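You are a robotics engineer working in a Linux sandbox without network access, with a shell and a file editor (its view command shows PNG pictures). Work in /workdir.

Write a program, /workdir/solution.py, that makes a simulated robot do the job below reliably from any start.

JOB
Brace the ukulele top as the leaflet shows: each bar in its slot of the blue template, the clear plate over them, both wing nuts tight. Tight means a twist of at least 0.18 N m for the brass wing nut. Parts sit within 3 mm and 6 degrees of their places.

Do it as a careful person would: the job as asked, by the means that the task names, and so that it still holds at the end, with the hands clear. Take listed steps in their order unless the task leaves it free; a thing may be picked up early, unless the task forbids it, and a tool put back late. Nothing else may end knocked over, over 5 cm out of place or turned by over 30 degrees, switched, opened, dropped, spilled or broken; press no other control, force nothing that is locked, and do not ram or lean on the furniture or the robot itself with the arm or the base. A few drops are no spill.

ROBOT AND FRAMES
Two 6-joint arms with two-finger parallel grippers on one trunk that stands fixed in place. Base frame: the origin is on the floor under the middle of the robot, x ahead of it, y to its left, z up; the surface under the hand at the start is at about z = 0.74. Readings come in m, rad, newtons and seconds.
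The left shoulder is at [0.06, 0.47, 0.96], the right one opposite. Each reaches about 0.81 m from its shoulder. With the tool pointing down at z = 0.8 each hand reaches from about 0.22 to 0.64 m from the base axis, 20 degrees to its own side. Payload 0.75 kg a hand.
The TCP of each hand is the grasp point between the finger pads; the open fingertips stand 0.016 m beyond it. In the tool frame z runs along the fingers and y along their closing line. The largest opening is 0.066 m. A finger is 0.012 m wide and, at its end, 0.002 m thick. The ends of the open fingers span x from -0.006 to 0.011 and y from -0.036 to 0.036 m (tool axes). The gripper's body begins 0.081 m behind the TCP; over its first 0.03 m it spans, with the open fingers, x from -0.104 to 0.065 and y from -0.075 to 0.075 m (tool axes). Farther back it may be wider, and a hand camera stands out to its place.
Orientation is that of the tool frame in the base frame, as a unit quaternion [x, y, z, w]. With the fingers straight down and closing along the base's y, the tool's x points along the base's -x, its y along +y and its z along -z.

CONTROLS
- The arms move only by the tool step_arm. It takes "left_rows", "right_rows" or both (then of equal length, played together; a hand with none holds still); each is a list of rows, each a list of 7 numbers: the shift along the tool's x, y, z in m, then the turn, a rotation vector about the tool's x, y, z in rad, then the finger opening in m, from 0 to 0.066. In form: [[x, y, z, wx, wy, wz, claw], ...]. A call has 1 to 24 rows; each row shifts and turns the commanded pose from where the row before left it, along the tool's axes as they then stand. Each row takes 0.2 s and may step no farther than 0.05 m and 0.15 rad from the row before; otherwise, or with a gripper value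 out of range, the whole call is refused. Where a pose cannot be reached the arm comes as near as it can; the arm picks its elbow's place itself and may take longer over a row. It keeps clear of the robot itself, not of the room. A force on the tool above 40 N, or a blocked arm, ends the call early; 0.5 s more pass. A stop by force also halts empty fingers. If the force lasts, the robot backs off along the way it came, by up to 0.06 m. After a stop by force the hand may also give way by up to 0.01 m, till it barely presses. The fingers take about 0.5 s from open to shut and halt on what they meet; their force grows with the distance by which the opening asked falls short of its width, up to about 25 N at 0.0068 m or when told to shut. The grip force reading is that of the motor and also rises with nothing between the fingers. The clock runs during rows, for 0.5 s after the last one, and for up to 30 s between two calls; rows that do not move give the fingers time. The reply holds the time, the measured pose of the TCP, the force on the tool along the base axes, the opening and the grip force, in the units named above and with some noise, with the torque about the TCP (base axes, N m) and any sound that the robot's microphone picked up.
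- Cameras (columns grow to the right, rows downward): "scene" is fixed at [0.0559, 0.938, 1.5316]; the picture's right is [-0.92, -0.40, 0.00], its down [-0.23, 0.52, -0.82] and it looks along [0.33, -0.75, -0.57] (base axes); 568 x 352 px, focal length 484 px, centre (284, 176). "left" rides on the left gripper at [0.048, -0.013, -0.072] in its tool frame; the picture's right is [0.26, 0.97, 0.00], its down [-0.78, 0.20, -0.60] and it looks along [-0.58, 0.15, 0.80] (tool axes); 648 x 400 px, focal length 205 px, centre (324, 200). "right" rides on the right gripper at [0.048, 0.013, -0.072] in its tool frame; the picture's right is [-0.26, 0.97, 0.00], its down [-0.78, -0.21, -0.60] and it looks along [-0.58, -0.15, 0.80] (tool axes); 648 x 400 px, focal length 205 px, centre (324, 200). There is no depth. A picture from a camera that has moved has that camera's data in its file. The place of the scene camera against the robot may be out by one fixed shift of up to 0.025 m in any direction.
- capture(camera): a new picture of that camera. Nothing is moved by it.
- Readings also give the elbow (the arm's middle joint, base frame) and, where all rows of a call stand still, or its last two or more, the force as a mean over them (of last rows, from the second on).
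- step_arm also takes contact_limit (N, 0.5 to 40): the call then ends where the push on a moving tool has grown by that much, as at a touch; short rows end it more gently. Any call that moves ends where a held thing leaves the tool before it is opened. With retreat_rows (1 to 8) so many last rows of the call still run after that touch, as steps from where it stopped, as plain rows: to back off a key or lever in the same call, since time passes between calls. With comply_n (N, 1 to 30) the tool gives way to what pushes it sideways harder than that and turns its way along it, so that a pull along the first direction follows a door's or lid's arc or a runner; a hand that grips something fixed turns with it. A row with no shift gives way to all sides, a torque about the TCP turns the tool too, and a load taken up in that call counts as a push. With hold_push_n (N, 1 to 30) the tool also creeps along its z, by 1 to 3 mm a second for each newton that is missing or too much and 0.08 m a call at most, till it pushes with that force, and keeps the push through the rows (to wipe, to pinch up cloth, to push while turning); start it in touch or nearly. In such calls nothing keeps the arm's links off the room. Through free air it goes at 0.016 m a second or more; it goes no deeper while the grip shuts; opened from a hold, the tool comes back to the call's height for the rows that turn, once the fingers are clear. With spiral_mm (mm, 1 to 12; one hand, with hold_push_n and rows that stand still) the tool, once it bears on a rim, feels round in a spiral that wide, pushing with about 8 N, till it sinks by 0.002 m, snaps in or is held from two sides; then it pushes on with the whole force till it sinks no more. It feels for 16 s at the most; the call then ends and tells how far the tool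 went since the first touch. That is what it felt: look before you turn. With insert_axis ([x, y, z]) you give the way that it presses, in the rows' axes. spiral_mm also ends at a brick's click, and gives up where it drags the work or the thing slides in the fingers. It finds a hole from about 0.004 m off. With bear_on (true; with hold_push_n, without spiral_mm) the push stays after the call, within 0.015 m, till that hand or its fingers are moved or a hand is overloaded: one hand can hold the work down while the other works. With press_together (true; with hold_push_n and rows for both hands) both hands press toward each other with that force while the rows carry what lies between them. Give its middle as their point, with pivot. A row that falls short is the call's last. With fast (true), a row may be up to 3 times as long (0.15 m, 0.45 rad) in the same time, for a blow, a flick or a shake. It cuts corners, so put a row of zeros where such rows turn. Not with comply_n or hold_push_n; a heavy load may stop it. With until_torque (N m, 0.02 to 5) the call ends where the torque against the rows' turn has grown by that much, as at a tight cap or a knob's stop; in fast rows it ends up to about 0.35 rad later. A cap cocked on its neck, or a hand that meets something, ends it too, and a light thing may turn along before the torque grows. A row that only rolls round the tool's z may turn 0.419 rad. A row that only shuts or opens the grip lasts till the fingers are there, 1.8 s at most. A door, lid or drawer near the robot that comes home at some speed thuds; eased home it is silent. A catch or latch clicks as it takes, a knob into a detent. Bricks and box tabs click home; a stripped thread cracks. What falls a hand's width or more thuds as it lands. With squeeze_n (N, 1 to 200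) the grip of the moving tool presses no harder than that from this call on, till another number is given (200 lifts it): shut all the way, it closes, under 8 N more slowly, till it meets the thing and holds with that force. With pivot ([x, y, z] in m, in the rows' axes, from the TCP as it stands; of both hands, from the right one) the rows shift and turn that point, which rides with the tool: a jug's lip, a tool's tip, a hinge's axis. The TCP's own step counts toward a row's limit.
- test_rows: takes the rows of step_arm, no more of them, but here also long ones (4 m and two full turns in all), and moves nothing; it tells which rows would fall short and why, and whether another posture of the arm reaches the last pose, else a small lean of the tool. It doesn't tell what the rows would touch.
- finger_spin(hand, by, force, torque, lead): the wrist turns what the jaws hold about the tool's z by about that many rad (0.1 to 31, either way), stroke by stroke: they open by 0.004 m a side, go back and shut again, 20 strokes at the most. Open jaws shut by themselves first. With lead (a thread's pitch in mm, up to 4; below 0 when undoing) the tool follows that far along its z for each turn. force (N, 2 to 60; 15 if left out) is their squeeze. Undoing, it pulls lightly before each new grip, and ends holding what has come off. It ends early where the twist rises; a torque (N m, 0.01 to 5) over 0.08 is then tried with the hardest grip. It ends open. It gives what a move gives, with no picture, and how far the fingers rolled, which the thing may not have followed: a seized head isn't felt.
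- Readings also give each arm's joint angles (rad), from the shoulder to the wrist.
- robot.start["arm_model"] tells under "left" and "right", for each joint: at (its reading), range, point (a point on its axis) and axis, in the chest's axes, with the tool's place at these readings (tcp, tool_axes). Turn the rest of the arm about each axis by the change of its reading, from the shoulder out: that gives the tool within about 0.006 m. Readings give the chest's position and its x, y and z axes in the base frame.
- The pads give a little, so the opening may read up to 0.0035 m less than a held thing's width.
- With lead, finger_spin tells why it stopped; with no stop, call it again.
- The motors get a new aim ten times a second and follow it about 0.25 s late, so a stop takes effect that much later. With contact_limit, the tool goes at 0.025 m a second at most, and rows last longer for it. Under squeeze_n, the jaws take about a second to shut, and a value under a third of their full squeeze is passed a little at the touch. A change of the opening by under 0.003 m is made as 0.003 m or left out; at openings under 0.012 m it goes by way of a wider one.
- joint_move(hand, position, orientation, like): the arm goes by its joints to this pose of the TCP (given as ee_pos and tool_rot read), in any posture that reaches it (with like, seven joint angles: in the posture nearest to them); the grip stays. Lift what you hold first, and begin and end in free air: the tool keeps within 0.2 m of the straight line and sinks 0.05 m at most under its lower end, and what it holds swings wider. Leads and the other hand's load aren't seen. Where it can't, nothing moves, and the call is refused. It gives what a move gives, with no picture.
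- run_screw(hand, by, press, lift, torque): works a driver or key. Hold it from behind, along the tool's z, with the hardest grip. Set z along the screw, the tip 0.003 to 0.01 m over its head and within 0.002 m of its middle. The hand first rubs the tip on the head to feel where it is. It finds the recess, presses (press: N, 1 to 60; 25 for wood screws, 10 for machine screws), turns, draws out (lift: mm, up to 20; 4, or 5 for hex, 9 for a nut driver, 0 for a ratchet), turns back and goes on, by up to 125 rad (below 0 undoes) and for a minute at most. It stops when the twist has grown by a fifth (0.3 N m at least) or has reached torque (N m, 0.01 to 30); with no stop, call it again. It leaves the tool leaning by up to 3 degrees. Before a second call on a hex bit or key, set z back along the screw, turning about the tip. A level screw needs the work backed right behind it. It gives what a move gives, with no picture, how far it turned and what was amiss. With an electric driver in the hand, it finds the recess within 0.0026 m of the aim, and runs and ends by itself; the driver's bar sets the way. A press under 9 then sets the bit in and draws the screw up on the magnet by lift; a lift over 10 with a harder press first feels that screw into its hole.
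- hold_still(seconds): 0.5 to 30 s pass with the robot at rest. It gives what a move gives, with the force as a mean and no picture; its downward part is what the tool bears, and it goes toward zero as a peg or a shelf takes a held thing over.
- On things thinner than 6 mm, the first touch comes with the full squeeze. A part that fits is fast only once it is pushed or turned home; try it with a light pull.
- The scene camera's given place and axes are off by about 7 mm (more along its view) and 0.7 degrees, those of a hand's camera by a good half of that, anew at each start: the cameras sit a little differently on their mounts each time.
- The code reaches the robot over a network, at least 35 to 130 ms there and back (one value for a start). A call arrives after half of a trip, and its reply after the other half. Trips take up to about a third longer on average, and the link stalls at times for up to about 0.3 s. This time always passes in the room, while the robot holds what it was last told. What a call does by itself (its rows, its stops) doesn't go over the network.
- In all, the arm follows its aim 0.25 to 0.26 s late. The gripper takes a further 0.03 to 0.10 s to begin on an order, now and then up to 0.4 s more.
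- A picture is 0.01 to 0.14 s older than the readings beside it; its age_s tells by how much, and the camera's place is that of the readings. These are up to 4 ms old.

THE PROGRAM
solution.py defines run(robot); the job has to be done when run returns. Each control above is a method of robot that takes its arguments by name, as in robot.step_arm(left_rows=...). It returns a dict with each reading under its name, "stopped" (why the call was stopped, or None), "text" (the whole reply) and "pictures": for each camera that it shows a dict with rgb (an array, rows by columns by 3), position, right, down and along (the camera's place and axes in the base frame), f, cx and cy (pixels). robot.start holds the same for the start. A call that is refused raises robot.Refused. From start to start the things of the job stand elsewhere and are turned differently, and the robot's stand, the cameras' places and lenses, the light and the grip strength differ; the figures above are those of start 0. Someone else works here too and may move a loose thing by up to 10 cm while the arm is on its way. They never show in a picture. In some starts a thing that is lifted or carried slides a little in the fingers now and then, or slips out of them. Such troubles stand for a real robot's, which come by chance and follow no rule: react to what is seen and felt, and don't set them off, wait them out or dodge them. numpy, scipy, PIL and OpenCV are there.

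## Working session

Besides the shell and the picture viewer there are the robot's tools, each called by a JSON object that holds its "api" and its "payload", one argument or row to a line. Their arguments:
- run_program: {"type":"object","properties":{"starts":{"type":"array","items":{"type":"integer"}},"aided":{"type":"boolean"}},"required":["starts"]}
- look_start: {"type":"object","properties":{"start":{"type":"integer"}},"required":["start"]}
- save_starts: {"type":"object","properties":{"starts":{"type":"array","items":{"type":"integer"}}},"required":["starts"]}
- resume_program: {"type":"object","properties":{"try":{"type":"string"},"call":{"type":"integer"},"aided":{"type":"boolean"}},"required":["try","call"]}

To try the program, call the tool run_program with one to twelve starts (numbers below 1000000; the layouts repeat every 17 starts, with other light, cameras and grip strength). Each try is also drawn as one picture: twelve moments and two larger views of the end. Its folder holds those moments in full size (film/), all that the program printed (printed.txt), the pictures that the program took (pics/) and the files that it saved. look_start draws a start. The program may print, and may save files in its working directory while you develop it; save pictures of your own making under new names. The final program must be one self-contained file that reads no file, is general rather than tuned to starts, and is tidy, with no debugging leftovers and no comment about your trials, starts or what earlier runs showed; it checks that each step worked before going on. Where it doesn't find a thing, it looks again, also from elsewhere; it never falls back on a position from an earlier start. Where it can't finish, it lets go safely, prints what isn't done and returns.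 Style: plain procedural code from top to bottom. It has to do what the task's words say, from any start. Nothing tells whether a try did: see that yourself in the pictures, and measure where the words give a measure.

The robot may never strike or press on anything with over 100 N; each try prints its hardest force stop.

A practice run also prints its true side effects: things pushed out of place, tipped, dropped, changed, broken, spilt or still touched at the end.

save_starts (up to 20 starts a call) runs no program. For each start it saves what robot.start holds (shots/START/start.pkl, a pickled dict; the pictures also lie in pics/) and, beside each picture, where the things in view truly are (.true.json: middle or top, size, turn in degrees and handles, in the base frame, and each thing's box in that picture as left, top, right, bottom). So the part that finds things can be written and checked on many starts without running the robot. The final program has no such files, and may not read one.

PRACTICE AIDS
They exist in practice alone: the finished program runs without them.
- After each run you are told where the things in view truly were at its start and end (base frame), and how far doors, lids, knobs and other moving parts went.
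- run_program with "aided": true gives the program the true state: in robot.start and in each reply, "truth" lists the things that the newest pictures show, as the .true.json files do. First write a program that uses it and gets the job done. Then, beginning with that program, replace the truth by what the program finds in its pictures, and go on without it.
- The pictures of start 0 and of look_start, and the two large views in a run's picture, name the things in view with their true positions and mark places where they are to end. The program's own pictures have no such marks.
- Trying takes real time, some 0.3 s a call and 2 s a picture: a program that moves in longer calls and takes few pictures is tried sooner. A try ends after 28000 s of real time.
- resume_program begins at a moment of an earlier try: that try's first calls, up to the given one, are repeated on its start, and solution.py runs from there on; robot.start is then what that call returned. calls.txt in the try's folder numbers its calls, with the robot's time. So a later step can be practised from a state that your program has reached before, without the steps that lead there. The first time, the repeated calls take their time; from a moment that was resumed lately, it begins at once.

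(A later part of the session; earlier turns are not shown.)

{"api": "run_program", "payload": {
  "starts": [100,101,102,103,104,105,106,107,108,109,110,111]
}}

```text
start 100: the program ran to its end; ended at 1586 s after 850 calls; force stops 0; side effects: none; picture: runs/031_start100/film.png
truly, at the start (base frame, m): long cross bar middle [0.618, 0.223, 0.753], turned -90.0 degrees; short cross bar middle [0.573, 0.223, 0.753], turned -90.0 degrees; long brace middle [0.528, 0.223, 0.753], turned -90.0 degrees; long brace middle [0.483, 0.223, 0.753], turned -90.0 degrees; long brace middle [0.438, 0.223, 0.753], turned -90.0 degrees; short brace middle [0.393, 0.223, 0.753], turned -90.0 degrees; short brace middle [0.323, 0.3, 0.75], turned -76.0 degrees; clear clamping plate middle [0.588, -0.015, 0.76], turned -90.0 degrees; brass wing nut middle [0.326, -0.235, 0.755], turned -76.0 degrees; brass wing nut middle [0.412, -0.233, 0.755], turned -131.0 degrees; fretboard oil bottle middle [0.458, 0.325, 0.78], turned -90.0 degrees; string cleaner bottle middle [0.528, 0.325, 0.782], turned -90.0 degrees; fret wax bottle middle [0.383, 0.325, 0.766], turned -90.0 degrees; bracing jig middle [0.413, -0.015, 0.777], turned -90.0 degrees; guitar polish bottle middle [0.603, 0.325, 0.79], turned -90.0 degrees; black foam pad middle [0.524, 0.571, 0.851]
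truly, at the end (base frame, m): long cross bar middle [0.411, -0.107, 0.776], turned 180.0 degrees; short cross bar middle [0.412, -0.033, 0.776], turned 180.0 degrees; long brace middle [0.412, 0.028, 0.776], turned -90.0 degrees; long brace middle [0.381, 0.028, 0.776], turned -80.0 degrees; long brace middle [0.443, 0.027, 0.776], turned 80.0 degrees; short brace middle [0.44, 0.09, 0.776], turned -20.0 degrees; short brace middle [0.386, 0.091, 0.776], turned -160.0 degrees; clear clamping plate middle [0.412, -0.014, 0.795], turned -91.0 degrees; brass wing nut middle [0.413, 0.131, 0.798], turned -98.0 degrees; wooden care kit middle [0.448, -0.4, 0.755], turned -90.0 degrees; black foam pad middle [0.524, 0.571, 0.851]; string cleaner bottle middle [0.528, 0.325, 0.782], turned -90.0 degrees; guitar polish bottle middle [0.603, 0.325, 0.79], turned -90.0 degrees
long brace in slot 3: the long brace did not drop into its slot
long brace in slot 4: the long brace does not show between the fingers
long brace in slot 4: the long brace is not where it was seen
Done: the top is braced and both wing nuts are tight.

start 101: the program ran to its end; ended at 1644 s after 848 calls; force stops 0; side effects: none; picture: runs/031_start101/film.png
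truly, at the start (base frame, m): long cross bar middle [0.668, 0.323, 0.753], turned -90.0 degrees; short cross bar middle [0.623, 0.323, 0.753], turned -90.0 degrees; long brace middle [0.578, 0.323, 0.753], turned -90.0 degrees; long brace middle [0.556, 0.346, 0.753], turned -92.0 degrees; long brace middle [0.488, 0.323, 0.753], turned -90.0 degrees; short brace middle [0.389, 0.366, 0.753], turned 134.0 degrees; short brace middle [0.351, 0.325, 0.752], turned 166.0 degrees; clear clamping plate middle [0.638, 0.085, 0.76], turned -90.0 degrees; brass wing nut middle [0.602, -0.169, 0.747], turned -176.0 degrees; brass wing nut middle [0.384, -0.149, 0.755], turned -73.0 degrees; bracing jig middle [0.463, 0.085, 0.777], turned -90.0 degrees; fret wax bottle middle [0.433, 0.425, 0.766], turned -90.0 degrees; fretboard oil bottle middle [0.508, 0.425, 0.78], turned -90.0 degrees; green job board middle [0.523, 0.115, 0.743], turned -90.0 degrees; string cleaner bottle middle [0.578, 0.425, 0.782], turned -90.0 degrees; guitar polish bottle middle [0.653, 0.425, 0.79], turned -90.0 degrees
truly, at the end (base frame, m): long cross bar middle [0.461, -0.006, 0.776], turned 0.0 degrees; short cross bar middle [0.461, 0.067, 0.776], turned 0.0 degrees; long brace middle [0.461, 0.13, 0.776], turned 90.0 degrees; long brace middle [0.492, 0.129, 0.776], turned 80.0 degrees; long brace middle [0.43, 0.129, 0.776], turned 100.0 degrees; short brace middle [0.435, 0.192, 0.776], turned -160.0 degrees; short brace middle [0.489, 0.191, 0.776], turned 160.0 degrees; clear clamping plate middle [0.461, 0.087, 0.796], turned -91.0 degrees; brass wing nut middle [0.461, 0.232, 0.798], turned -100.0 degrees; brass wing nut middle [0.46, -0.06, 0.8], turned 155.0 degrees;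 fret wax bottle middle [0.433, 0.425, 0.766], turned -90.0 degrees; fretboard oil bottle middle [0.508, 0.425, 0.78], turned -90.0 degrees; wooden care kit middle [0.498, -0.3, 0.755], turned -90.0 degrees; string cleaner bottle middle [0.578, 0.425, 0.782], turned -90.0 degrees; black foam pad middle [0.574, 0.671, 0.851]; guitar polish bottle middle [0.653, 0.425, 0.79], turned -90.0 degrees
long cross bar in slot 1: the long cross bar did not drop into its slot
long brace in slot 5: the long brace did not drop into its slot
Done: the top is braced and both wing nuts are tight.

start 102: the program ran to its end; ended at 1598 s after 812 calls; force stops 0; side effects: none; picture: runs/031_start102/film.png
truly, at the start (base frame, m): long cross bar middle [0.618, 0.173, 0.753], turned -90.0 degrees; short cross bar middle [0.573, 0.173, 0.753], turned -90.0 degrees; long brace middle [0.52, 0.203, 0.753], turned 81.0 degrees; long brace middle [0.483, 0.173, 0.753], turned -90.0 degrees; long brace middle [0.438, 0.173, 0.753], turned -90.0 degrees; short brace middle [0.393, 0.173, 0.753], turned -90.0 degrees; short brace middle [0.316, 0.182, 0.753], turned 59.0 degrees; clear clamping plate middle [0.588, -0.065, 0.76], turned -90.0 degrees; brass wing nut middle [0.341, -0.271, 0.755], turned -61.0 degrees; brass wing nut middle [0.612, -0.258, 0.755], turned 76.0 degrees; fret wax bottle middle [0.383, 0.275, 0.766], turned -90.0 degrees; fretboard oil bottle middle [0.458, 0.275, 0.78], turned -90.0 degrees; string cleaner bottle middle [0.528, 0.275, 0.782], turned -90.0 degrees; guitar polish bottle middle [0.603, 0.275, 0.79], turned -90.0 degrees; bracing jig middle [0.413, -0.065, 0.777], turned -90.0 degrees; green job board middle [0.473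, -0.035, 0.743], turned -90.0 degrees
truly, at the end (base frame, m): long cross bar middle [0.412, -0.156, 0.776], turned -180.0 degrees; short cross bar middle [0.411, -0.082, 0.776], turned -180.0 degrees; long brace middle [0.443, -0.022, 0.776], turned -100.0 degrees; long brace middle [0.381, -0.022, 0.776], turned -80.0 degrees; long brace middle [0.412, -0.021, 0.776], turned -90.0 degrees; short brace middle [0.438, 0.041, 0.776], turned -20.0 degrees; short brace middle [0.385, 0.041, 0.776], turned -160.0 degrees; clear clamping plate middle [0.412, -0.064, 0.795], turned -90.0 degrees; brass wing nut middle [0.412, 0.082, 0.798], turned -130.0 degrees; wooden care kit middle [0.448, -0.45, 0.755], turned -90.0 degrees; fret wax bottle middle [0.383, 0.275, 0.766], turned -90.0 degrees; black foam pad middle [0.524, 0.521, 0.851]; fretboard oil bottle middle [0.458, 0.275, 0.78], turned -90.0 degrees; string cleaner bottle middle [0.528, 0.275, 0.782], turned -90.0 degrees; guitar polish bottle middle [0.603, 0.275, 0.79], turned -90.0 degrees
Done: the top is braced and both wing nuts are tight.

start 103: the program ran to its end; ended at 1939 s after 979 calls; force stops 0; side effects: none; picture: runs/031_start103/film.png
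truly, at the start (base frame, m): long cross bar middle [0.668, 0.223, 0.753], turned -90.0 degrees; short cross bar middle [0.623, 0.223, 0.753], turned -90.0 degrees; long brace middle [0.578, 0.223, 0.753], turned -90.0 degrees; long brace middle [0.533, 0.223, 0.753], turned -90.0 degrees; long brace middle [0.467, 0.199, 0.753], turned 180.0 degrees; short brace middle [0.435, 0.258, 0.753], turned 9.0 degrees; short brace middle [0.361, 0.283, 0.753], turned -136.0 degrees; clear clamping plate middle [0.638, -0.015, 0.76], turned -90.0 degrees; brass wing nut middle [0.587, -0.278, 0.746], turned -24.0 degrees; brass wing nut middle [0.389, -0.248, 0.755], turned 15.0 degrees; fretboard oil bottle middle [0.508, 0.325, 0.78], turned -90.0 degrees; fret wax bottle middle [0.433, 0.325, 0.766], turned -90.0 degrees; string cleaner bottle middle [0.578, 0.325, 0.782], turned -90.0 degrees; black foam pad middle [0.574, 0.571, 0.851]; guitar polish bottle middle [0.653, 0.325, 0.79], turned -90.0 degrees; bracing jig middle [0.463, -0.015, 0.777], turned -90.0 degrees
truly, at the end (base frame, m): long cross bar middle [0.463, -0.107, 0.776], turned 0.0 degrees; short cross bar middle [0.463, -0.032, 0.776], turned 179.0 degrees; long brace middle [0.464, 0.029, 0.776], turned -91.0 degrees; long brace middle [0.433, 0.028, 0.776], turned -80.0 degrees; long brace middle [0.495, 0.027, 0.776], turned 80.0 degrees; short brace middle [0.491, 0.091, 0.776], turned -21.0 degrees; short brace middle [0.437, 0.091, 0.776], turned 19.0 degrees; clear clamping plate middle [0.462, -0.013, 0.795], turned -91.0 degrees; brass wing nut middle [0.465, 0.131, 0.798], turned 103.0 degrees; brass wing nut middle [0.462, -0.161, 0.799], turned 110.0 degrees; fret wax bottle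 middle [0.433, 0.325, 0.766], turned -90.0 degrees; fretboard oil bottle middle [0.508, 0.325, 0.78], turned -90.0 degrees; black foam pad middle [0.574, 0.571, 0.851]; wooden care kit middle [0.498, -0.4, 0.755], turned -90.0 degrees; string cleaner bottle middle [0.578, 0.325, 0.782], turned -90.0 degrees; guitar polish bottle middle [0.653, 0.325, 0.79], turned -90.0 degrees
short cross bar in slot 2: the short cross bar does not show between the fingers
long brace in slot 4: the long brace is not where it was seen
Done: the top is braced and both wing nuts are tight.

start 104: the program ran to its end; ended at 1713 s after 825 calls; force stops 0; side effects: none; picture: runs/031_start104/film.png
truly, at the start (base frame, m): long cross bar middle [0.454, 0.329, 0.753], turned -89.0 degrees; short cross bar middle [0.63, 0.304, 0.753], turned 83.0 degrees; long brace middle [0.555, 0.361, 0.753], turned -179.0 degrees; long brace middle [0.569, 0.397, 0.743], turned -4.0 degrees; long brace middle [0.488, 0.323, 0.753], turned -90.0 degrees; short brace middle [0.365, 0.376, 0.753], turned -54.0 degrees; short brace middle [0.403, 0.342, 0.753], turned 85.0 degrees; clear clamping plate middle [0.638, 0.085, 0.76], turned -90.0 degrees; brass wing nut middle [0.64, -0.134, 0.755], turned 95.0 degrees; brass wing nut middle [0.412, -0.13, 0.755], turned -48.0 degrees; fret wax bottle middle [0.433, 0.425, 0.766], turned -90.0 degrees; fretboard oil bottle middle [0.508, 0.425, 0.78], turned -90.0 degrees; bracing jig middle [0.463, 0.085, 0.777], turned -90.0 degrees; string cleaner bottle middle [0.578, 0.425, 0.782], turned -90.0 degrees; green job board middle [0.523, 0.115, 0.743], turned -90.0 degrees; guitar polish bottle middle [0.653, 0.425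, 0.79], turned -90.0 degrees
truly, at the end (base frame, m): long cross bar middle [0.464, -0.007, 0.776], turned 180.0 degrees; short cross bar middle [0.463, 0.066, 0.776], turned -180.0 degrees; long brace middle [0.495, 0.128, 0.776], turned 80.0 degrees; long brace middle [0.464, 0.129, 0.776], turned 90.0 degrees; clear clamping plate middle [0.465, 0.084, 0.795], turned -90.0 degrees; brass wing nut middle [0.667, -0.044, 0.755], turned 103.0 degrees; brass wing nut middle [0.463, -0.061, 0.805], turned 45.0 degrees; fret wax bottle middle [0.433, 0.425, 0.766], turned -90.0 degrees; fretboard oil bottle middle [0.508, 0.425, 0.78], turned -90.0 degrees; string cleaner bottle middle [0.578, 0.425, 0.782], turned -90.0 degrees; wooden care kit middle [0.498, -0.3, 0.755], turned -90.0 degrees; black foam pad middle [0.574, 0.671, 0.851]; guitar polish bottle middle [0.653, 0.425, 0.79], turned -90.0 degrees
right wing nut on its stud: the wing nut is not where it was seen
left wing nut on its stud: neither hand can get at the wing nut
left wing nut on its stud: neither hand can get at the wing nut
left wing nut on its stud: neither hand can get at the wing nut
left wing nut on its stud: neither hand can get at the wing nut
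left wing nut on its stud: neither hand can get at the wing nut
left wing nut on its stud: neither hand can get at the wing nut
left wing nut on its stud: neither hand can get at the wing nut
left wing nut on its stud: neither hand can get at the wing nut
left wing nut on its stud: neither hand can get at the wing nut
left wing nut on its stud: neither hand can get at the wing nut
Not done: left wing nut on its stud; right wing nut run down; left wing nut tight; right wing nut tight; check of both wing nuts

start 105: the program ran to its end; ended at 1468 s after 737 calls; force stops 0; side effects: none; picture: runs/031_start105/film.png
truly, at the start (base frame, m): long cross bar middle [0.477, 0.391, 0.753], turned -118.0 degrees; short cross bar middle [0.205, 0.449, 0.751], turned -95.0 degrees; long brace middle [0.428, 0.373, 0.753], turned -90.0 degrees; long brace middle [0.383, 0.373, 0.753], turned -90.0 degrees; long brace middle [0.338, 0.373, 0.753], turned -90.0 degrees; short brace middle [0.222, 0.323, 0.753], turned 179.0 degrees; short brace middle [0.308, 0.371, 0.753], turned 89.0 degrees; clear clamping plate middle [0.488, 0.135, 0.76], turned -90.0 degrees; brass wing nut middle [0.466, -0.06, 0.755], turned -11.0 degrees; brass wing nut middle [0.313, -0.085, 0.755], turned -93.0 degrees; bracing jig middle [0.313, 0.135, 0.777], turned -90.0 degrees; green job board middle [0.373, 0.165, 0.743], turned -90.0 degrees; fretboard oil bottle middle [0.358, 0.475, 0.78], turned -90.0 degrees; fret wax bottle middle [0.283, 0.475, 0.766], turned -90.0 degrees; string cleaner bottle middle [0.428, 0.475, 0.782], turned -90.0 degrees; wooden care kit middle [0.348, -0.25, 0.755], turned -90.0 degrees
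truly, at the end (base frame, m): long cross bar middle [0.311, 0.045, 0.776], turned 0.0 degrees; short cross bar middle [0.311, 0.118, 0.776], turned 0.0 degrees; long brace middle [0.311, 0.18, 0.776], turned -91.0 degrees; long brace middle [0.28, 0.18, 0.776], turned -81.0 degrees; long brace middle [0.342, 0.179, 0.776], turned -101.0 degrees; short brace middle [0.284, 0.242, 0.776], turned -161.0 degrees; short brace middle [0.338, 0.241, 0.776], turned 160.0 degrees; clear clamping plate middle [0.31, 0.137, 0.795], turned 89.0 degrees; brass wing nut middle [0.312, 0.282, 0.798], turned -135.0 degrees; brass wing nut middle [0.31, -0.01, 0.799], turned 172.0 degrees; fret wax bottle middle [0.283, 0.475, 0.766], turned -90.0 degrees; fretboard oil bottle middle [0.358, 0.475, 0.78], turned -90.0 degrees; string cleaner bottle middle [0.428, 0.475, 0.782], turned -90.0 degrees; guitar polish bottle middle [0.503, 0.475, 0.79], turned -90.0 degrees; wooden care kit middle [0.348, -0.25, 0.755], turned -90.0 degrees; black foam pad middle [0.424, 0.721, 0.851]
Done: the top is braced and both wing nuts are tight.

start 106: the program ran to its end; ended at 1777 s after 937 calls; force stops 0; side effects: none; picture: runs/031_start106/film.png
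truly, at the start (base frame, m): long cross bar middle [0.618, 0.123, 0.753], turned -90.0 degrees; short cross bar middle [0.664, 0.175, 0.744], turned 76.0 degrees; long brace middle [0.522, 0.15, 0.753], turned 101.0 degrees; long brace middle [0.483, 0.123, 0.753], turned -90.0 degrees; long brace middle [0.31, 0.179, 0.753], turned 110.0 degrees; short brace middle [0.393, 0.123, 0.753], turned -90.0 degrees; short brace middle [0.352, 0.113, 0.753], turned -100.0 degrees; clear clamping plate middle [0.588, -0.115, 0.76], turned -90.0 degrees; brass wing nut middle [0.362, -0.309, 0.755], turned 21.0 degrees; brass wing nut middle [0.478, -0.339, 0.755], turned 27.0 degrees; bracing jig middle [0.413, -0.115, 0.777], turned -90.0 degrees; green job board middle [0.473, -0.085, 0.743], turned -90.0 degrees; fret wax bottle middle [0.383, 0.225, 0.766], turned -90.0 degrees; fretboard oil bottle middle [0.458, 0.225, 0.78], turned -90.0 degrees; string cleaner bottle middle [0.528, 0.225, 0.782], turned -90.0 degrees; guitar polish bottle middle [0.603, 0.225, 0.79], turned -90.0 degrees
truly, at the end (base frame, m): long cross bar middle [0.411, -0.207, 0.776], turned -1.0 degrees; short cross bar middle [0.413, -0.133, 0.776], turned 179.0 degrees; long brace middle [0.414, -0.072, 0.776], turned 89.0 degrees; long brace middle [0.445, -0.073, 0.776], turned 79.0 degrees; long brace middle [0.383, -0.073, 0.776], turned -81.0 degrees; short brace middle [0.441, -0.01, 0.776], turned -21.0 degrees; short brace middle [0.388, -0.01, 0.776], turned 19.0 degrees; clear clamping plate middle [0.412, -0.114, 0.795], turned -91.0 degrees; brass wing nut middle [0.411, -0.261, 0.799], turned 100.0 degrees; brass wing nut middle [0.415, 0.031, 0.798], turned 177.0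 degrees; black foam pad middle [0.524, 0.471, 0.851]; wooden care kit middle [0.448, -0.5, 0.755], turned -90.0 degrees; string cleaner bottle middle [0.528, 0.225, 0.782], turned -90.0 degrees; bracing jig middle [0.413, -0.115, 0.777], turned -91.0 degrees; guitar polish bottle middle [0.606, 0.227, 0.79], turned -87.0 degrees
right wing nut on its stud: the wing nut does not go over the stud
Done: the top is braced and both wing nuts are tight.

start 107: the program ran to its end; ended at 1610 s after 856 calls; force stops 0; side effects: none; picture: runs/031_start107/film.png
truly, at the start (base frame, m): long cross bar middle [0.618, 0.223, 0.753], turned -90.0 degrees; short cross bar middle [0.436, 0.214, 0.753], turned 86.0 degrees; long brace middle [0.547, 0.219, 0.753], turned 28.0 degrees; long brace middle [0.483, 0.223, 0.753], turned -90.0 degrees; long brace middle [0.392, 0.241, 0.753], turned 109.0 degrees; short brace middle [0.308, 0.294, 0.751], turned 75.0 degrees; short brace middle [0.288, -0.021, 0.746], turned -83.0 degrees; clear clamping plate middle [0.588, -0.015, 0.76], turned -90.0 degrees; brass wing nut middle [0.343, -0.213, 0.755], turned -33.0 degrees; brass wing nut middle [0.47, -0.277, 0.746], turned -179.0 degrees; fret wax bottle middle [0.383, 0.325, 0.766], turned -90.0 degrees; fretboard oil bottle middle [0.458, 0.325, 0.78], turned -90.0 degrees; bracing jig middle [0.413, -0.015, 0.777], turned -90.0 degrees; string cleaner bottle middle [0.528, 0.325, 0.782], turned -90.0 degrees; green job board middle [0.473, 0.015, 0.743], turned -90.0 degrees; guitar polish bottle middle [0.603, 0.325, 0.79], turned -90.0 degrees
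truly, at the end (base frame, m): long cross bar middle [0.411, -0.106, 0.776], turned 179.0 degrees; short cross bar middle [0.412, -0.033, 0.776], turned 0.0 degrees; long brace middle [0.413, 0.029, 0.776], turned -91.0 degrees; long brace middle [0.382, 0.029, 0.776], turned -81.0 degrees; long brace middle [0.444, 0.027, 0.776], turned -101.0 degrees; short brace middle [0.387, 0.091, 0.776], turned 19.0 degrees; short brace middle [0.44, 0.091, 0.776], turned -21.0 degrees; clear clamping plate middle [0.411, -0.013, 0.795], turned -91.0 degrees; brass wing nut middle [0.411, -0.16, 0.799], turned -74.0 degrees; brass wing nut middle [0.414, 0.132, 0.798], turned 11.0 degrees; fret wax bottle middle [0.383, 0.325, 0.766], turned -90.0 degrees; black foam pad middle [0.524, 0.571, 0.851]; wooden care kit middle [0.448, -0.4, 0.755], turned -90.0 degrees; fretboard oil bottle middle [0.458, 0.325, 0.78], turned -90.0 degrees; string cleaner bottle middle [0.528, 0.325, 0.782], turned -90.0 degrees; guitar polish bottle middle [0.603, 0.325, 0.79], turned -90.0 degrees
Done: the top is braced and both wing nuts are tight.

start 108: the program ran to its end; ended at 1152 s after 500 calls; force stops 0; side effects: ck fluid was pushed out of place; ck polish was pushed out of place; picture: runs/031_start108/film.png
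truly, at the start (base frame, m): long cross bar middle [0.518, 0.273, 0.753], turned -90.0 degrees; short cross bar middle [0.473, 0.273, 0.753], turned -90.0 degrees; long brace middle [0.456, 0.34, 0.747], turned 180.0 degrees; long brace middle [0.383, 0.273, 0.753], turned -90.0 degrees; long brace middle [0.295, 0.317, 0.753], turned 173.0 degrees; short brace middle [0.221, 0.249, 0.753], turned -108.0 degrees; short brace middle [0.442, 0.233, 0.753], turned -86.0 degrees; clear clamping plate middle [0.488, 0.035, 0.76], turned -90.0 degrees; brass wing nut middle [0.299, -0.226, 0.746], turned -176.0 degrees; brass wing nut middle [0.246, -0.188, 0.755], turned 54.0 degrees; bracing jig middle [0.313, 0.035, 0.777], turned -90.0 degrees; green job board middle [0.373, 0.065, 0.743], turned -90.0 degrees; black foam pad middle [0.424, 0.621, 0.851]; fretboard oil bottle middle [0.358, 0.375, 0.78], turned -90.0 degrees; string cleaner bottle middle [0.428, 0.375, 0.782], turned -90.0 degrees; fret wax bottle middle [0.283, 0.375, 0.766], turned -90.0 degrees
truly, at the end (base frame, m): long cross bar middle [0.314, -0.058, 0.776], turned 0.0 degrees; short cross bar middle [0.313, 0.017, 0.776], turned -180.0 degrees; long brace middle [0.344, 0.079, 0.776], turned 80.0 degrees; long brace middle [0.314, 0.08, 0.776], turned 90.0 degrees; long brace middle [0.281, 0.078, 0.776], turned 100.0 degrees; short brace middle [0.286, 0.141, 0.776], turned 20.0 degrees; short brace middle [0.339, 0.141, 0.776], turned -19.0 degrees; clear clamping plate middle [0.493, -0.031, 0.76], turned -90.0 degrees; brass wing nut middle [0.299, -0.226, 0.746], turned -176.0 degrees; brass wing nut middle [0.246, -0.188, 0.755], turned 54.0 degrees; string cleaner bottle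 middle [0.214, 0.422, 0.782], turned -90.0 degrees; guitar polish bottle middle [0.213, 0.375, 0.79], turned -90.0 degrees; fret wax bottle middle [0.283, 0.375, 0.766], turned -90.0 degrees; fretboard oil bottle middle [0.358, 0.375, 0.78], turned -90.0 degrees; black foam pad middle [0.424, 0.621, 0.851]; wooden care kit middle [0.348, -0.35, 0.755], turned -90.0 degrees
long brace in slot 3: the left arm stopped: stopped in row 22 (left hand): the held thing left the tool; the commanded pose is now the measured one
long brace in slot 4: the fingers missed the long brace
long brace in slot 4: the fingers missed the long brace
bottles back in place: the cleaner bottle cannot be moved
bottles back in place: the cleaner bottle cannot be moved
bottles back in place: the cleaner bottle cannot be moved
bottles back in place: the cleaner bottle cannot be moved
bottles back in place: the cleaner bottle cannot be moved
bottles back in place: the cleaner bottle cannot be moved
bottles back in place: the cleaner bottle cannot be moved
bottles back in place: the cleaner bottle cannot be moved
bottles back in place: the cleaner bottle cannot be moved
bottles back in place: the cleaner bottle cannot be moved
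taking the hands away: the cleaner bottle cannot be moved
taking the hands away: the cleaner bottle cannot be moved
taking the hands away: the cleaner bottle cannot be moved
Not done: bottles back in place; check of the bars; clear plate; right wing nut on its stud; left wing nut on its stud; right wing nut run down; left wing nut tight; right wing nut tight; check of both wing nuts; taking the hands away

start 109: the program ran to its end; ended at 1522 s after 792 calls; force stops 0; side effects: none; picture: runs/031_start109/film.png
truly, at the start (base frame, m): long cross bar middle [0.618, 0.223, 0.753], turned -90.0 degrees; short cross bar middle [0.409, 0.223, 0.753], turned 162.0 degrees; long brace middle [0.528, 0.223, 0.753], turned -90.0 degrees; long brace middle [0.474, 0.234, 0.753], turned 88.0 degrees; long brace middle [0.281, 0.237, 0.746], turned 105.0 degrees; short brace middle [0.379, 0.17, 0.753], turned 11.0 degrees; short brace middle [0.411, 0.263, 0.753], turned -173.0 degrees; clear clamping plate middle [0.588, -0.015, 0.76], turned -90.0 degrees; brass wing nut middle [0.427, -0.214, 0.755], turned 43.0 degrees; brass wing nut middle [0.582, -0.247, 0.755], turned -74.0 degrees; bracing jig middle [0.413, -0.015, 0.777], turned -90.0 degrees; green job board middle [0.473, 0.015, 0.743], turned -90.0 degrees; fretboard oil bottle middle [0.458, 0.325, 0.78], turned -90.0 degrees; fret wax bottle middle [0.383, 0.325, 0.766], turned -90.0 degrees; string cleaner bottle middle [0.528, 0.325, 0.782], turned -90.0 degrees; guitar polish bottle middle [0.603, 0.325, 0.79], turned -90.0 degrees
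truly, at the end (base frame, m): long cross bar middle [0.412, -0.106, 0.776], turned 180.0 degrees; short cross bar middle [0.414, -0.032, 0.776], turned 0.0 degrees; long brace middle [0.413, 0.029, 0.776], turned -90.0 degrees; long brace middle [0.445, 0.028, 0.776], turned -100.0 degrees; long brace middle [0.382, 0.029, 0.776], turned 99.0 degrees; short brace middle [0.441, 0.092, 0.776], turned -20.0 degrees; short brace middle [0.388, 0.091, 0.776], turned 20.0 degrees; clear clamping plate middle [0.413, -0.013, 0.795], turned -91.0 degrees; brass wing nut middle [0.415, 0.132, 0.798], turned 114.0 degrees; brass wing nut middle [0.412, -0.16, 0.799], turned -33.0 degrees; fret wax bottle middle [0.383, 0.325, 0.766], turned -90.0 degrees; fretboard oil bottle middle [0.458, 0.325, 0.78], turned -90.0 degrees; black foam pad middle [0.524, 0.571, 0.851]; wooden care kit middle [0.448, -0.4, 0.755], turned -90.0 degrees; string cleaner bottle middle [0.528, 0.325, 0.782], turned -90.0 degrees; guitar polish bottle middle [0.603, 0.325, 0.79], turned -90.0 degrees
Done: the top is braced and both wing nuts are tight.

start 110: the program ran to its end; ended at 1989 s after 1139 calls; force stops 0; side effects: none; picture: runs/031_start110/film.png
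truly, at the start (base frame, m): long cross bar middle [0.568, 0.173, 0.753], turned -90.0 degrees; short cross bar middle [0.523, 0.173, 0.753], turned -90.0 degrees; long brace middle [0.494, 0.158, 0.753], turned 87.0 degrees; long brace middle [0.442, 0.188, 0.753], turned 79.0 degrees; long brace middle [0.388, 0.173, 0.753], turned -90.0 degrees; short brace middle [0.284, 0.223, 0.753], turned -163.0 degrees; short brace middle [0.343, 0.175, 0.753], turned 162.0 degrees; clear clamping plate middle [0.538, -0.065, 0.76], turned -90.0 degrees; brass wing nut middle [0.374, -0.275, 0.755], turned -136.0 degrees; brass wing nut middle [0.272, -0.315, 0.75], turned 68.0 degrees; fretboard oil bottle middle [0.408, 0.275, 0.78], turned -90.0 degrees; fret wax bottle middle [0.333, 0.275, 0.766], turned -90.0 degrees; string cleaner bottle middle [0.478, 0.275, 0.782], turned -90.0 degrees; guitar polish bottle middle [0.553, 0.275, 0.79], turned -90.0 degrees; bracing jig middle [0.363, -0.065, 0.777], turned -90.0 degrees; green job board middle [0.423, -0.035, 0.743], turned -90.0 degrees
truly, at the end (base frame, m): long cross bar middle [0.36, -0.155, 0.776], turned 0.0 degrees; short cross bar middle [0.361, -0.082, 0.776], turned -1.0 degrees; long brace middle [0.393, -0.021, 0.776], turned 79.0 degrees; long brace middle [0.331, -0.02, 0.776], turned 99.0 degrees; long brace middle [0.362, -0.02, 0.776], turned 89.0 degrees; short brace middle [0.335, 0.043, 0.776], turned 19.0 degrees; short brace middle [0.389, 0.042, 0.776], turned -21.0 degrees; clear clamping plate middle [0.361, -0.064, 0.795], turned -91.0 degrees; brass wing nut middle [0.36, -0.209, 0.799], turned -135.0 degrees; brass wing nut middle [0.364, 0.083, 0.798], turned 67.0 degrees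; black foam pad middle [0.474, 0.521, 0.851]; fret wax bottle middle [0.333, 0.275, 0.766], turned -90.0 degrees; fretboard oil bottle middle [0.408, 0.275, 0.78], turned -90.0 degrees; wooden care kit middle [0.398, -0.45, 0.755], turned -90.0 degrees; string cleaner bottle middle [0.478, 0.275, 0.782], turned -90.0 degrees; guitar polish bottle middle [0.553, 0.275, 0.79], turned -90.0 degrees
long cross bar in slot 1: the long cross bar did not drop into its slot
Done: the top is braced and both wing nuts are tight.

start 111: the program ran to its end; ended at 1571 s after 866 calls; force stops 0; side effects: none; picture: runs/031_start111/film.png
truly, at the start (base frame, m): long cross bar middle [0.668, 0.323, 0.753], turned -90.0 degrees; short cross bar middle [0.623, 0.323, 0.753], turned -90.0 degrees; long brace middle [0.578, 0.323, 0.753], turned -90.0 degrees; long brace middle [0.533, 0.323, 0.753], turned -90.0 degrees; long brace middle [0.471, 0.339, 0.753], turned 89.0 degrees; short brace middle [0.342, 0.367, 0.75], turned 52.0 degrees; short brace middle [0.339, 0.283, 0.746], turned -92.0 degrees; clear clamping plate middle [0.638, 0.085, 0.76], turned -90.0 degrees; brass wing nut middle [0.639, -0.174, 0.746], turned 180.0 degrees; brass wing nut middle [0.431, -0.144, 0.755], turned 136.0 degrees; fret wax bottle middle [0.433, 0.425, 0.766], turned -90.0 degrees; fretboard oil bottle middle [0.508, 0.425, 0.78], turned -90.0 degrees; string cleaner bottle middle [0.578, 0.425, 0.782], turned -90.0 degrees; guitar polish bottle middle [0.653, 0.425, 0.79], turned -90.0 degrees; bracing jig middle [0.463, 0.085, 0.777], turned -90.0 degrees; green job board middle [0.523, 0.115, 0.743], turned -90.0 degrees
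truly, at the end (base frame, m): long cross bar middle [0.459, -0.008, 0.776], turned 179.0 degrees; short cross bar middle [0.46, 0.066, 0.776], turned -1.0 degrees; long brace middle [0.462, 0.128, 0.776], turned -91.0 degrees; long brace middle [0.492, 0.126, 0.776], turned -101.0 degrees; long brace middle [0.431, 0.127, 0.776], turned 99.0 degrees; short brace middle [0.49, 0.189, 0.776], turned 159.0 degrees; short brace middle [0.436, 0.19, 0.776], turned 19.0 degrees; clear clamping plate middle [0.46, 0.086, 0.795], turned -91.0 degrees; brass wing nut middle [0.464, 0.23, 0.798], turned 130.0 degrees; brass wing nut middle [0.458, -0.061, 0.799], turned 177.0 degrees; fret wax bottle middle [0.433, 0.425, 0.766], turned -90.0 degrees; fretboard oil bottle middle [0.508, 0.425, 0.78], turned -90.0 degrees; wooden care kit middle [0.498, -0.3, 0.755], turned -90.0 degrees; string cleaner bottle middle [0.578, 0.425, 0.782], turned -90.0 degrees
Done: the top is braced and both wing nuts are tight.
```

View /workdir/runs/031_start108/film.png

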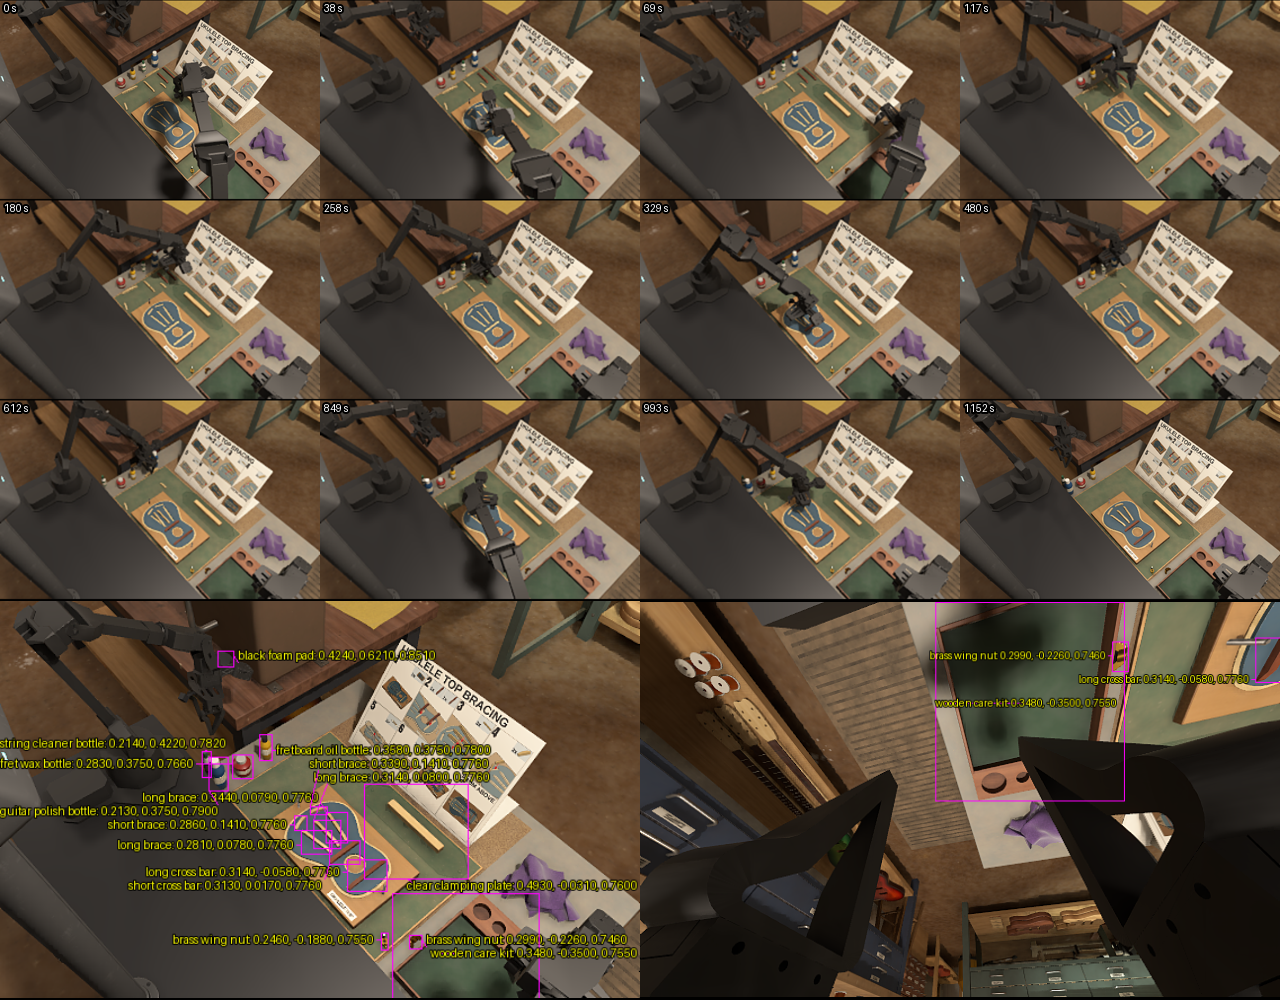

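View /workdir/runs/031_start104/film.png

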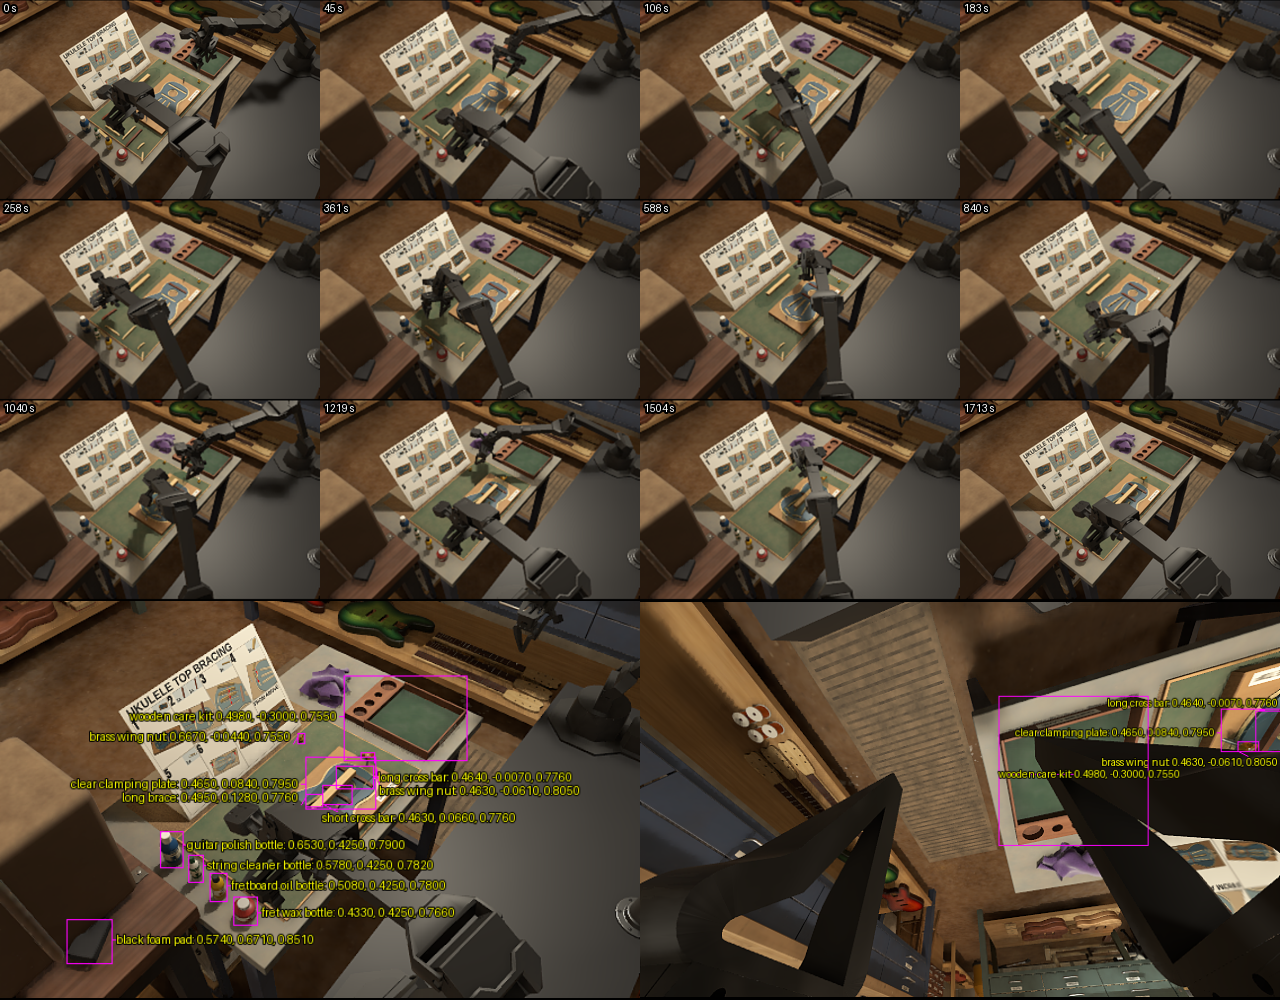

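```bash
cd /workdir; ls runs/031_start108 runs/031_start108/pics | head -30 | tr '\n' ' '; head -c 600 runs/031_start108/calls.txt; echo; awk '/MARK bar seated/{c++} c>=4 && c<5' runs/029_start74/log.txt | grep -v -E "candidate|seated\?|detour|TEXT|calib" | cut -c1-190 | head -70
```

```text
runs/031_start108: calls.txt film film.png pics printed.txt solution.py  runs/031_start108/pics: 000_left.json 000_left.png 000_right.json 000_right.png 000_scene.json 000_scene.png 001_left.json 001_left.png 002_right.json 002_right.png 012_right.json 012_right.png 014_right.json 014_right.png 017_right.json 017_right.png 019_right.json 019_right.png 024_right.json 024_right.png 027_right.json 1 0.1 s capture
2 2.3 s capture
3 6.2 s step_arm
4 7.0 s joint_move
5 11.0 s step_arm
6 11.8 s joint_move
7 17.4 s step_arm
8 18.4 s step_arm
9 18.5 s capture
10 22.1 s step_arm
11 22.2 s capture
12 26.5 s step_arm
13 26.6 s capture
14 31.4 s step_arm
15 31.6 s capture
16 38.4 s step_arm
17 39.5 s step_arm
18 39.6 s capture
19 43.9 s step_arm
20 44.0 s capture
21 50.3 s step_arm
22 50.4 s capture
23 53.8 s step_arm
24 53.9 s capture
25 60.2 s step_arm
26 60.3 s capture
27 63.2 s step_arm
28 63.5 s capture
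29 69.2 s step_arm
30 70.0 s step_arm
31 70.2 s capture
32 72.8 s step_arm
33 73.0 s capt
[223 494s] MARK bar seated
[227 502s] study long brace (142.8,305.5,8.1 y-0.1 p-0.3 r-115.4) 0.689 (143,305,6 y180 T123)
[227 502s] plan long brace inf
[232 522s] bottle 0.418 (115.1,339.8,41.4 y-0.0 p0.4 r0.0) (190,340,50 y-90 T0)
[232 522s] bottle plan -2.444 (122.8,335.4,85.1 y150.0 p21.0 r180.0) [-100.   385.    42.5]
[237 532s] bottle gap 10.5
[243 545s] MARK bottle stood
[248 558s] study long brace (142.4,305.1,6.9 y0.2 p0.3 r-98.4) 0.643 (143,305,6 y180 T123)
[253 571s] study long brace (143.1,303.4,9.3 y0.2 p0.0 r-101.4) 0.594 (143,305,6 y180 T123)
[253 571s] plan long brace 10.646 left (-7.1,-14.9,0.0 y173.0 p0.0 r90.0) 29.0 5.5
[256 594s] refine long brace (142.2,304.8,12.1 y-2.2 p0.6 r-102.5) 0.565 [-0.88  1.34  2.75] (143,305,6 y180 T123)
[260 601s] gap long brace 0.0 [0.23 0.6  0.14] [-0.1  0.6  3.3]
[262 604s] SETBACK long brace in slot 5 the fingers missed the long brace 
[269 619s] study long brace (141.0,303.4,4.7 y0.5 p0.4 r-94.9) 0.56 (144,307,3 y180 T90)
[274 634s] study long brace (143.5,305.3,7.7 y0.1 p0.4 r-88.2) 0.703 (144,307,3 y180 T90)
[274 634s] plan long brace 11.498 left (7.9,-15.7,1.8 y166.1 p-1.7 r96.8) 29.756 4.425
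[277 662s] refine long brace (143.9,307.0,3.7 y0.1 p-1.0 r-87.4) 0.846 [ 0.37  1.67 -3.99] (144,307,3 y180 T90)
[279 666s]   easing [-4.8  0.2 12.7]
[281 668s] gap long brace 0.0 [-3.46 -3.97 -5.48] [-1.9  3.   7. ]
[283 671s] SETBACK long brace in slot 5 the fingers missed the long brace 
[290 686s] study long brace (143.1,304.3,5.2 y-0.0 p0.7 r-92.4) 0.737 (145,305,3 y180 T90)
[290 686s] plan long brace inf
[295 704s] bottle 0.439 (189.5,340.2,49.4 y0.0 p0.6 r0.0) (190,340,50 y-90 T0)
[295 704s] bottle plan -2.557 (195.7,336.6,98.7 y150.0 p14.0 r180.0) [-100.  340.   50.]
[300 713s] bottle gap 19.7
[301 716s] STOPPED step_arm stopped in row 7 (left hand): the held thing left the tool; the commanded pose is now the measured one
[301 716s] SETBACK long brace in slot 5 the left arm stopped: stopped in row 7 (left hand): the held thing left the tool; the commanded pose is now the measured one 
[309 736s] study long brace (143.8,303.8,7.0 y0.1 p0.6 r-91.8) 0.704 (145,305,3 y180 T90)
[309 736s] plan long brace 11.406 left (-7.1,-15.1,1.7 y173.1 p-0.9 r96.9) 29.756 4.425
[312 751s] refine long brace (145.5,304.9,3.9 y-0.2 p-1.5 r-91.6) 0.825 [ 1.67  1.13 -3.16] (145,305,3 y180 T90)
[316 758s] gap long brace 11.3 [-0.96 -0.47 -2.91] [-3.   1.4 10.8]
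[318 760s] grip long brace 0.833 [ -1.12  -0.1    1.07 -15.34 -27.58   9.68] (145.6,305.1,39.0 y-0.1 p-0.4 r-97.3) (145,305,39 y-180 T89)
[318 760s] held long brace inf
[318 760s] spot long brace inf None
[318 760s] MARK before hand-over
[318 760s] meeting 1.291 (-49.4,-56.0,134.1 y-94.9 p-5.0 r-53.0) (41.2,0.0,13.9 y180.0 p14.0 r180.0) (-6.9,-19.0,0.4 y174.2 p-0.5 r90.9)
[319 764s] STOPPED step_arm stopped in row 1 (left hand): the held thing left the tool; the commanded pose is now the measured one
[319 764s] SETBACK long brace in slot 5 the left arm stopped: stopped in row 1 (left hand): the held thing left the tool; the commanded pose is now the measured one 
[344 817s] study long brace (140.8,315.1,2.5 y165.2 p-0.4 r94.9) 0.773 (141,315,3 y165 T90)
[344 817s] plan long brace 10.868 left (7.1,14.9,0.0 y-7.0 p0.0 r90.0) 23.0 5.5
[347 828s] refine long brace (142.5,315.6,1.5 y164.9 p-0.7 r89.7) 0.925 [ 1.66  0.48 -1.98] (141,315,3 y165 T90)
[350 833s] gap long brace 11.8 [-0.22  0.7  -0.71] [-0.3 -1.6  9.2]
[352 834s] grip long brace 0.961 [ 0.2   0.07 -1.24 14.49 -5.89  0.88] (141.7,317.0,41.0 y165.1 p-0.5 r90.3) (142,317,42 y165 T90)
[352 834s] held long brace inf
[352 834s] spot long brace inf None
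[352 834s] MARK before hand-over
[352 834s] meeting 1.315 (-48.5,-55.6,141.2 y87.5 p4.1 r36.6) (-34.6,0.0,15.6 y180.0 p-14.0 r180.0) (6.2,14.4,-0.3 y-6.8 p-0.1 r89.2)
[354 842s]   slid? 0.669 [  0.16   0.1    0.08 -15.09   8.11  -8.31]
[354 842s] grip long brace 0.678 [  0.17   0.1    0.07 -16.34   6.21  -7.86] (-49.9,-56.0,140.8 y88.4 p3.4 r35.8) (-50,-56,142 y88 T37)
[357 847s] offered 0.944 (-49.0,-56.8,141.2 y88.5 p3.5 r35.7) (-49.9,-56.1,142.4 y88.8 p3.5 r35.9) (-49,-56,142 y88 T37)
[357 847s] MARK offered
[361 852s] gap long brace 5.9 [-0.51 -0.04  1.05] [ 2.2 -1.   3.2]
[365 861s]   slid? 0.712 [ -0.99   0.12   2.19 -15.12 -24.72  -0.45]
[365 861s] grip long brace 0.686 [ 0.3   0.33  0.02  5.   -3.03 -2.36] (-50.6,-56.8,140.4 y88.9 p3.5 r35.6) (-50,-57,140 y89 T37)
[365 861s] spot long brace 0.313 (117.3,-179.4,13.5 y90.2 p0.0 r0.0)
[367 864s] grip long brace 0.74 [ 0.3  -0.17 -0.24 -0.47  1.66  3.95] (116.4,-179.7,40.2 y90.0 p0.0 r-0.0) (116,-180,39 y90 T1)
[375 877s] study long brace (116.5,-178.8,13.3 y90.3 p-0.2 r-1.0) 0.945 (116,-179,13 y90 T0)
[375 877s] plan long brace 1.308 right (-0.6,0.0,15.6 y180.0 p-14.0 r180.0) 23.0 8.5
[378 883s] refine long brace (117.1,-176.9,11.6 y90.3 p0.4 r-2.6) 0.92 [ 0.65  1.83 -1.85] (116,-179,13 y90 T0)
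[383 890s] gap long brace 5.9 [ 1.52 -0.02  1.03] [-4.1 -2.2  4.4]
[385 892s] grip long brace 0.882 [  1.3   -0.02  -2.13 -32.38  -8.95   7.64] (115.0,-179.4,49.4 y90.2 p0.4 r-0.2) (114,-180,50 y90 T1)
[385 892s] held long brace 0.191
[387 894s]   slid? 0.707 [ 0.06  0.09 -0.39 16.41 15.76 -2.86]
[387 894s] grip long brace 0.58 [ -0.09  -0.99   1.25 108.37   1.53 -15.92] (-50.4,38.5,53.5 y100.0 p-0.4 r-5.8) (-50,38,56 y100 T2)
[387 894s] aim (-0.7,-3.5,0.1 y-0.2 p0.2 r-0.1) (0,-3,37 y-90 T0)
[390 900s]   above [-2.74 -0.98  6.17] (0.9,-0.1,14.1 y179.5 p-13.5 r175.5)
[393 906s]   shut 5.9 [-1.6  -0.87  2.93]
[394 907s]   pushed 5.9 [-0.7  -0.35  3.68]
```

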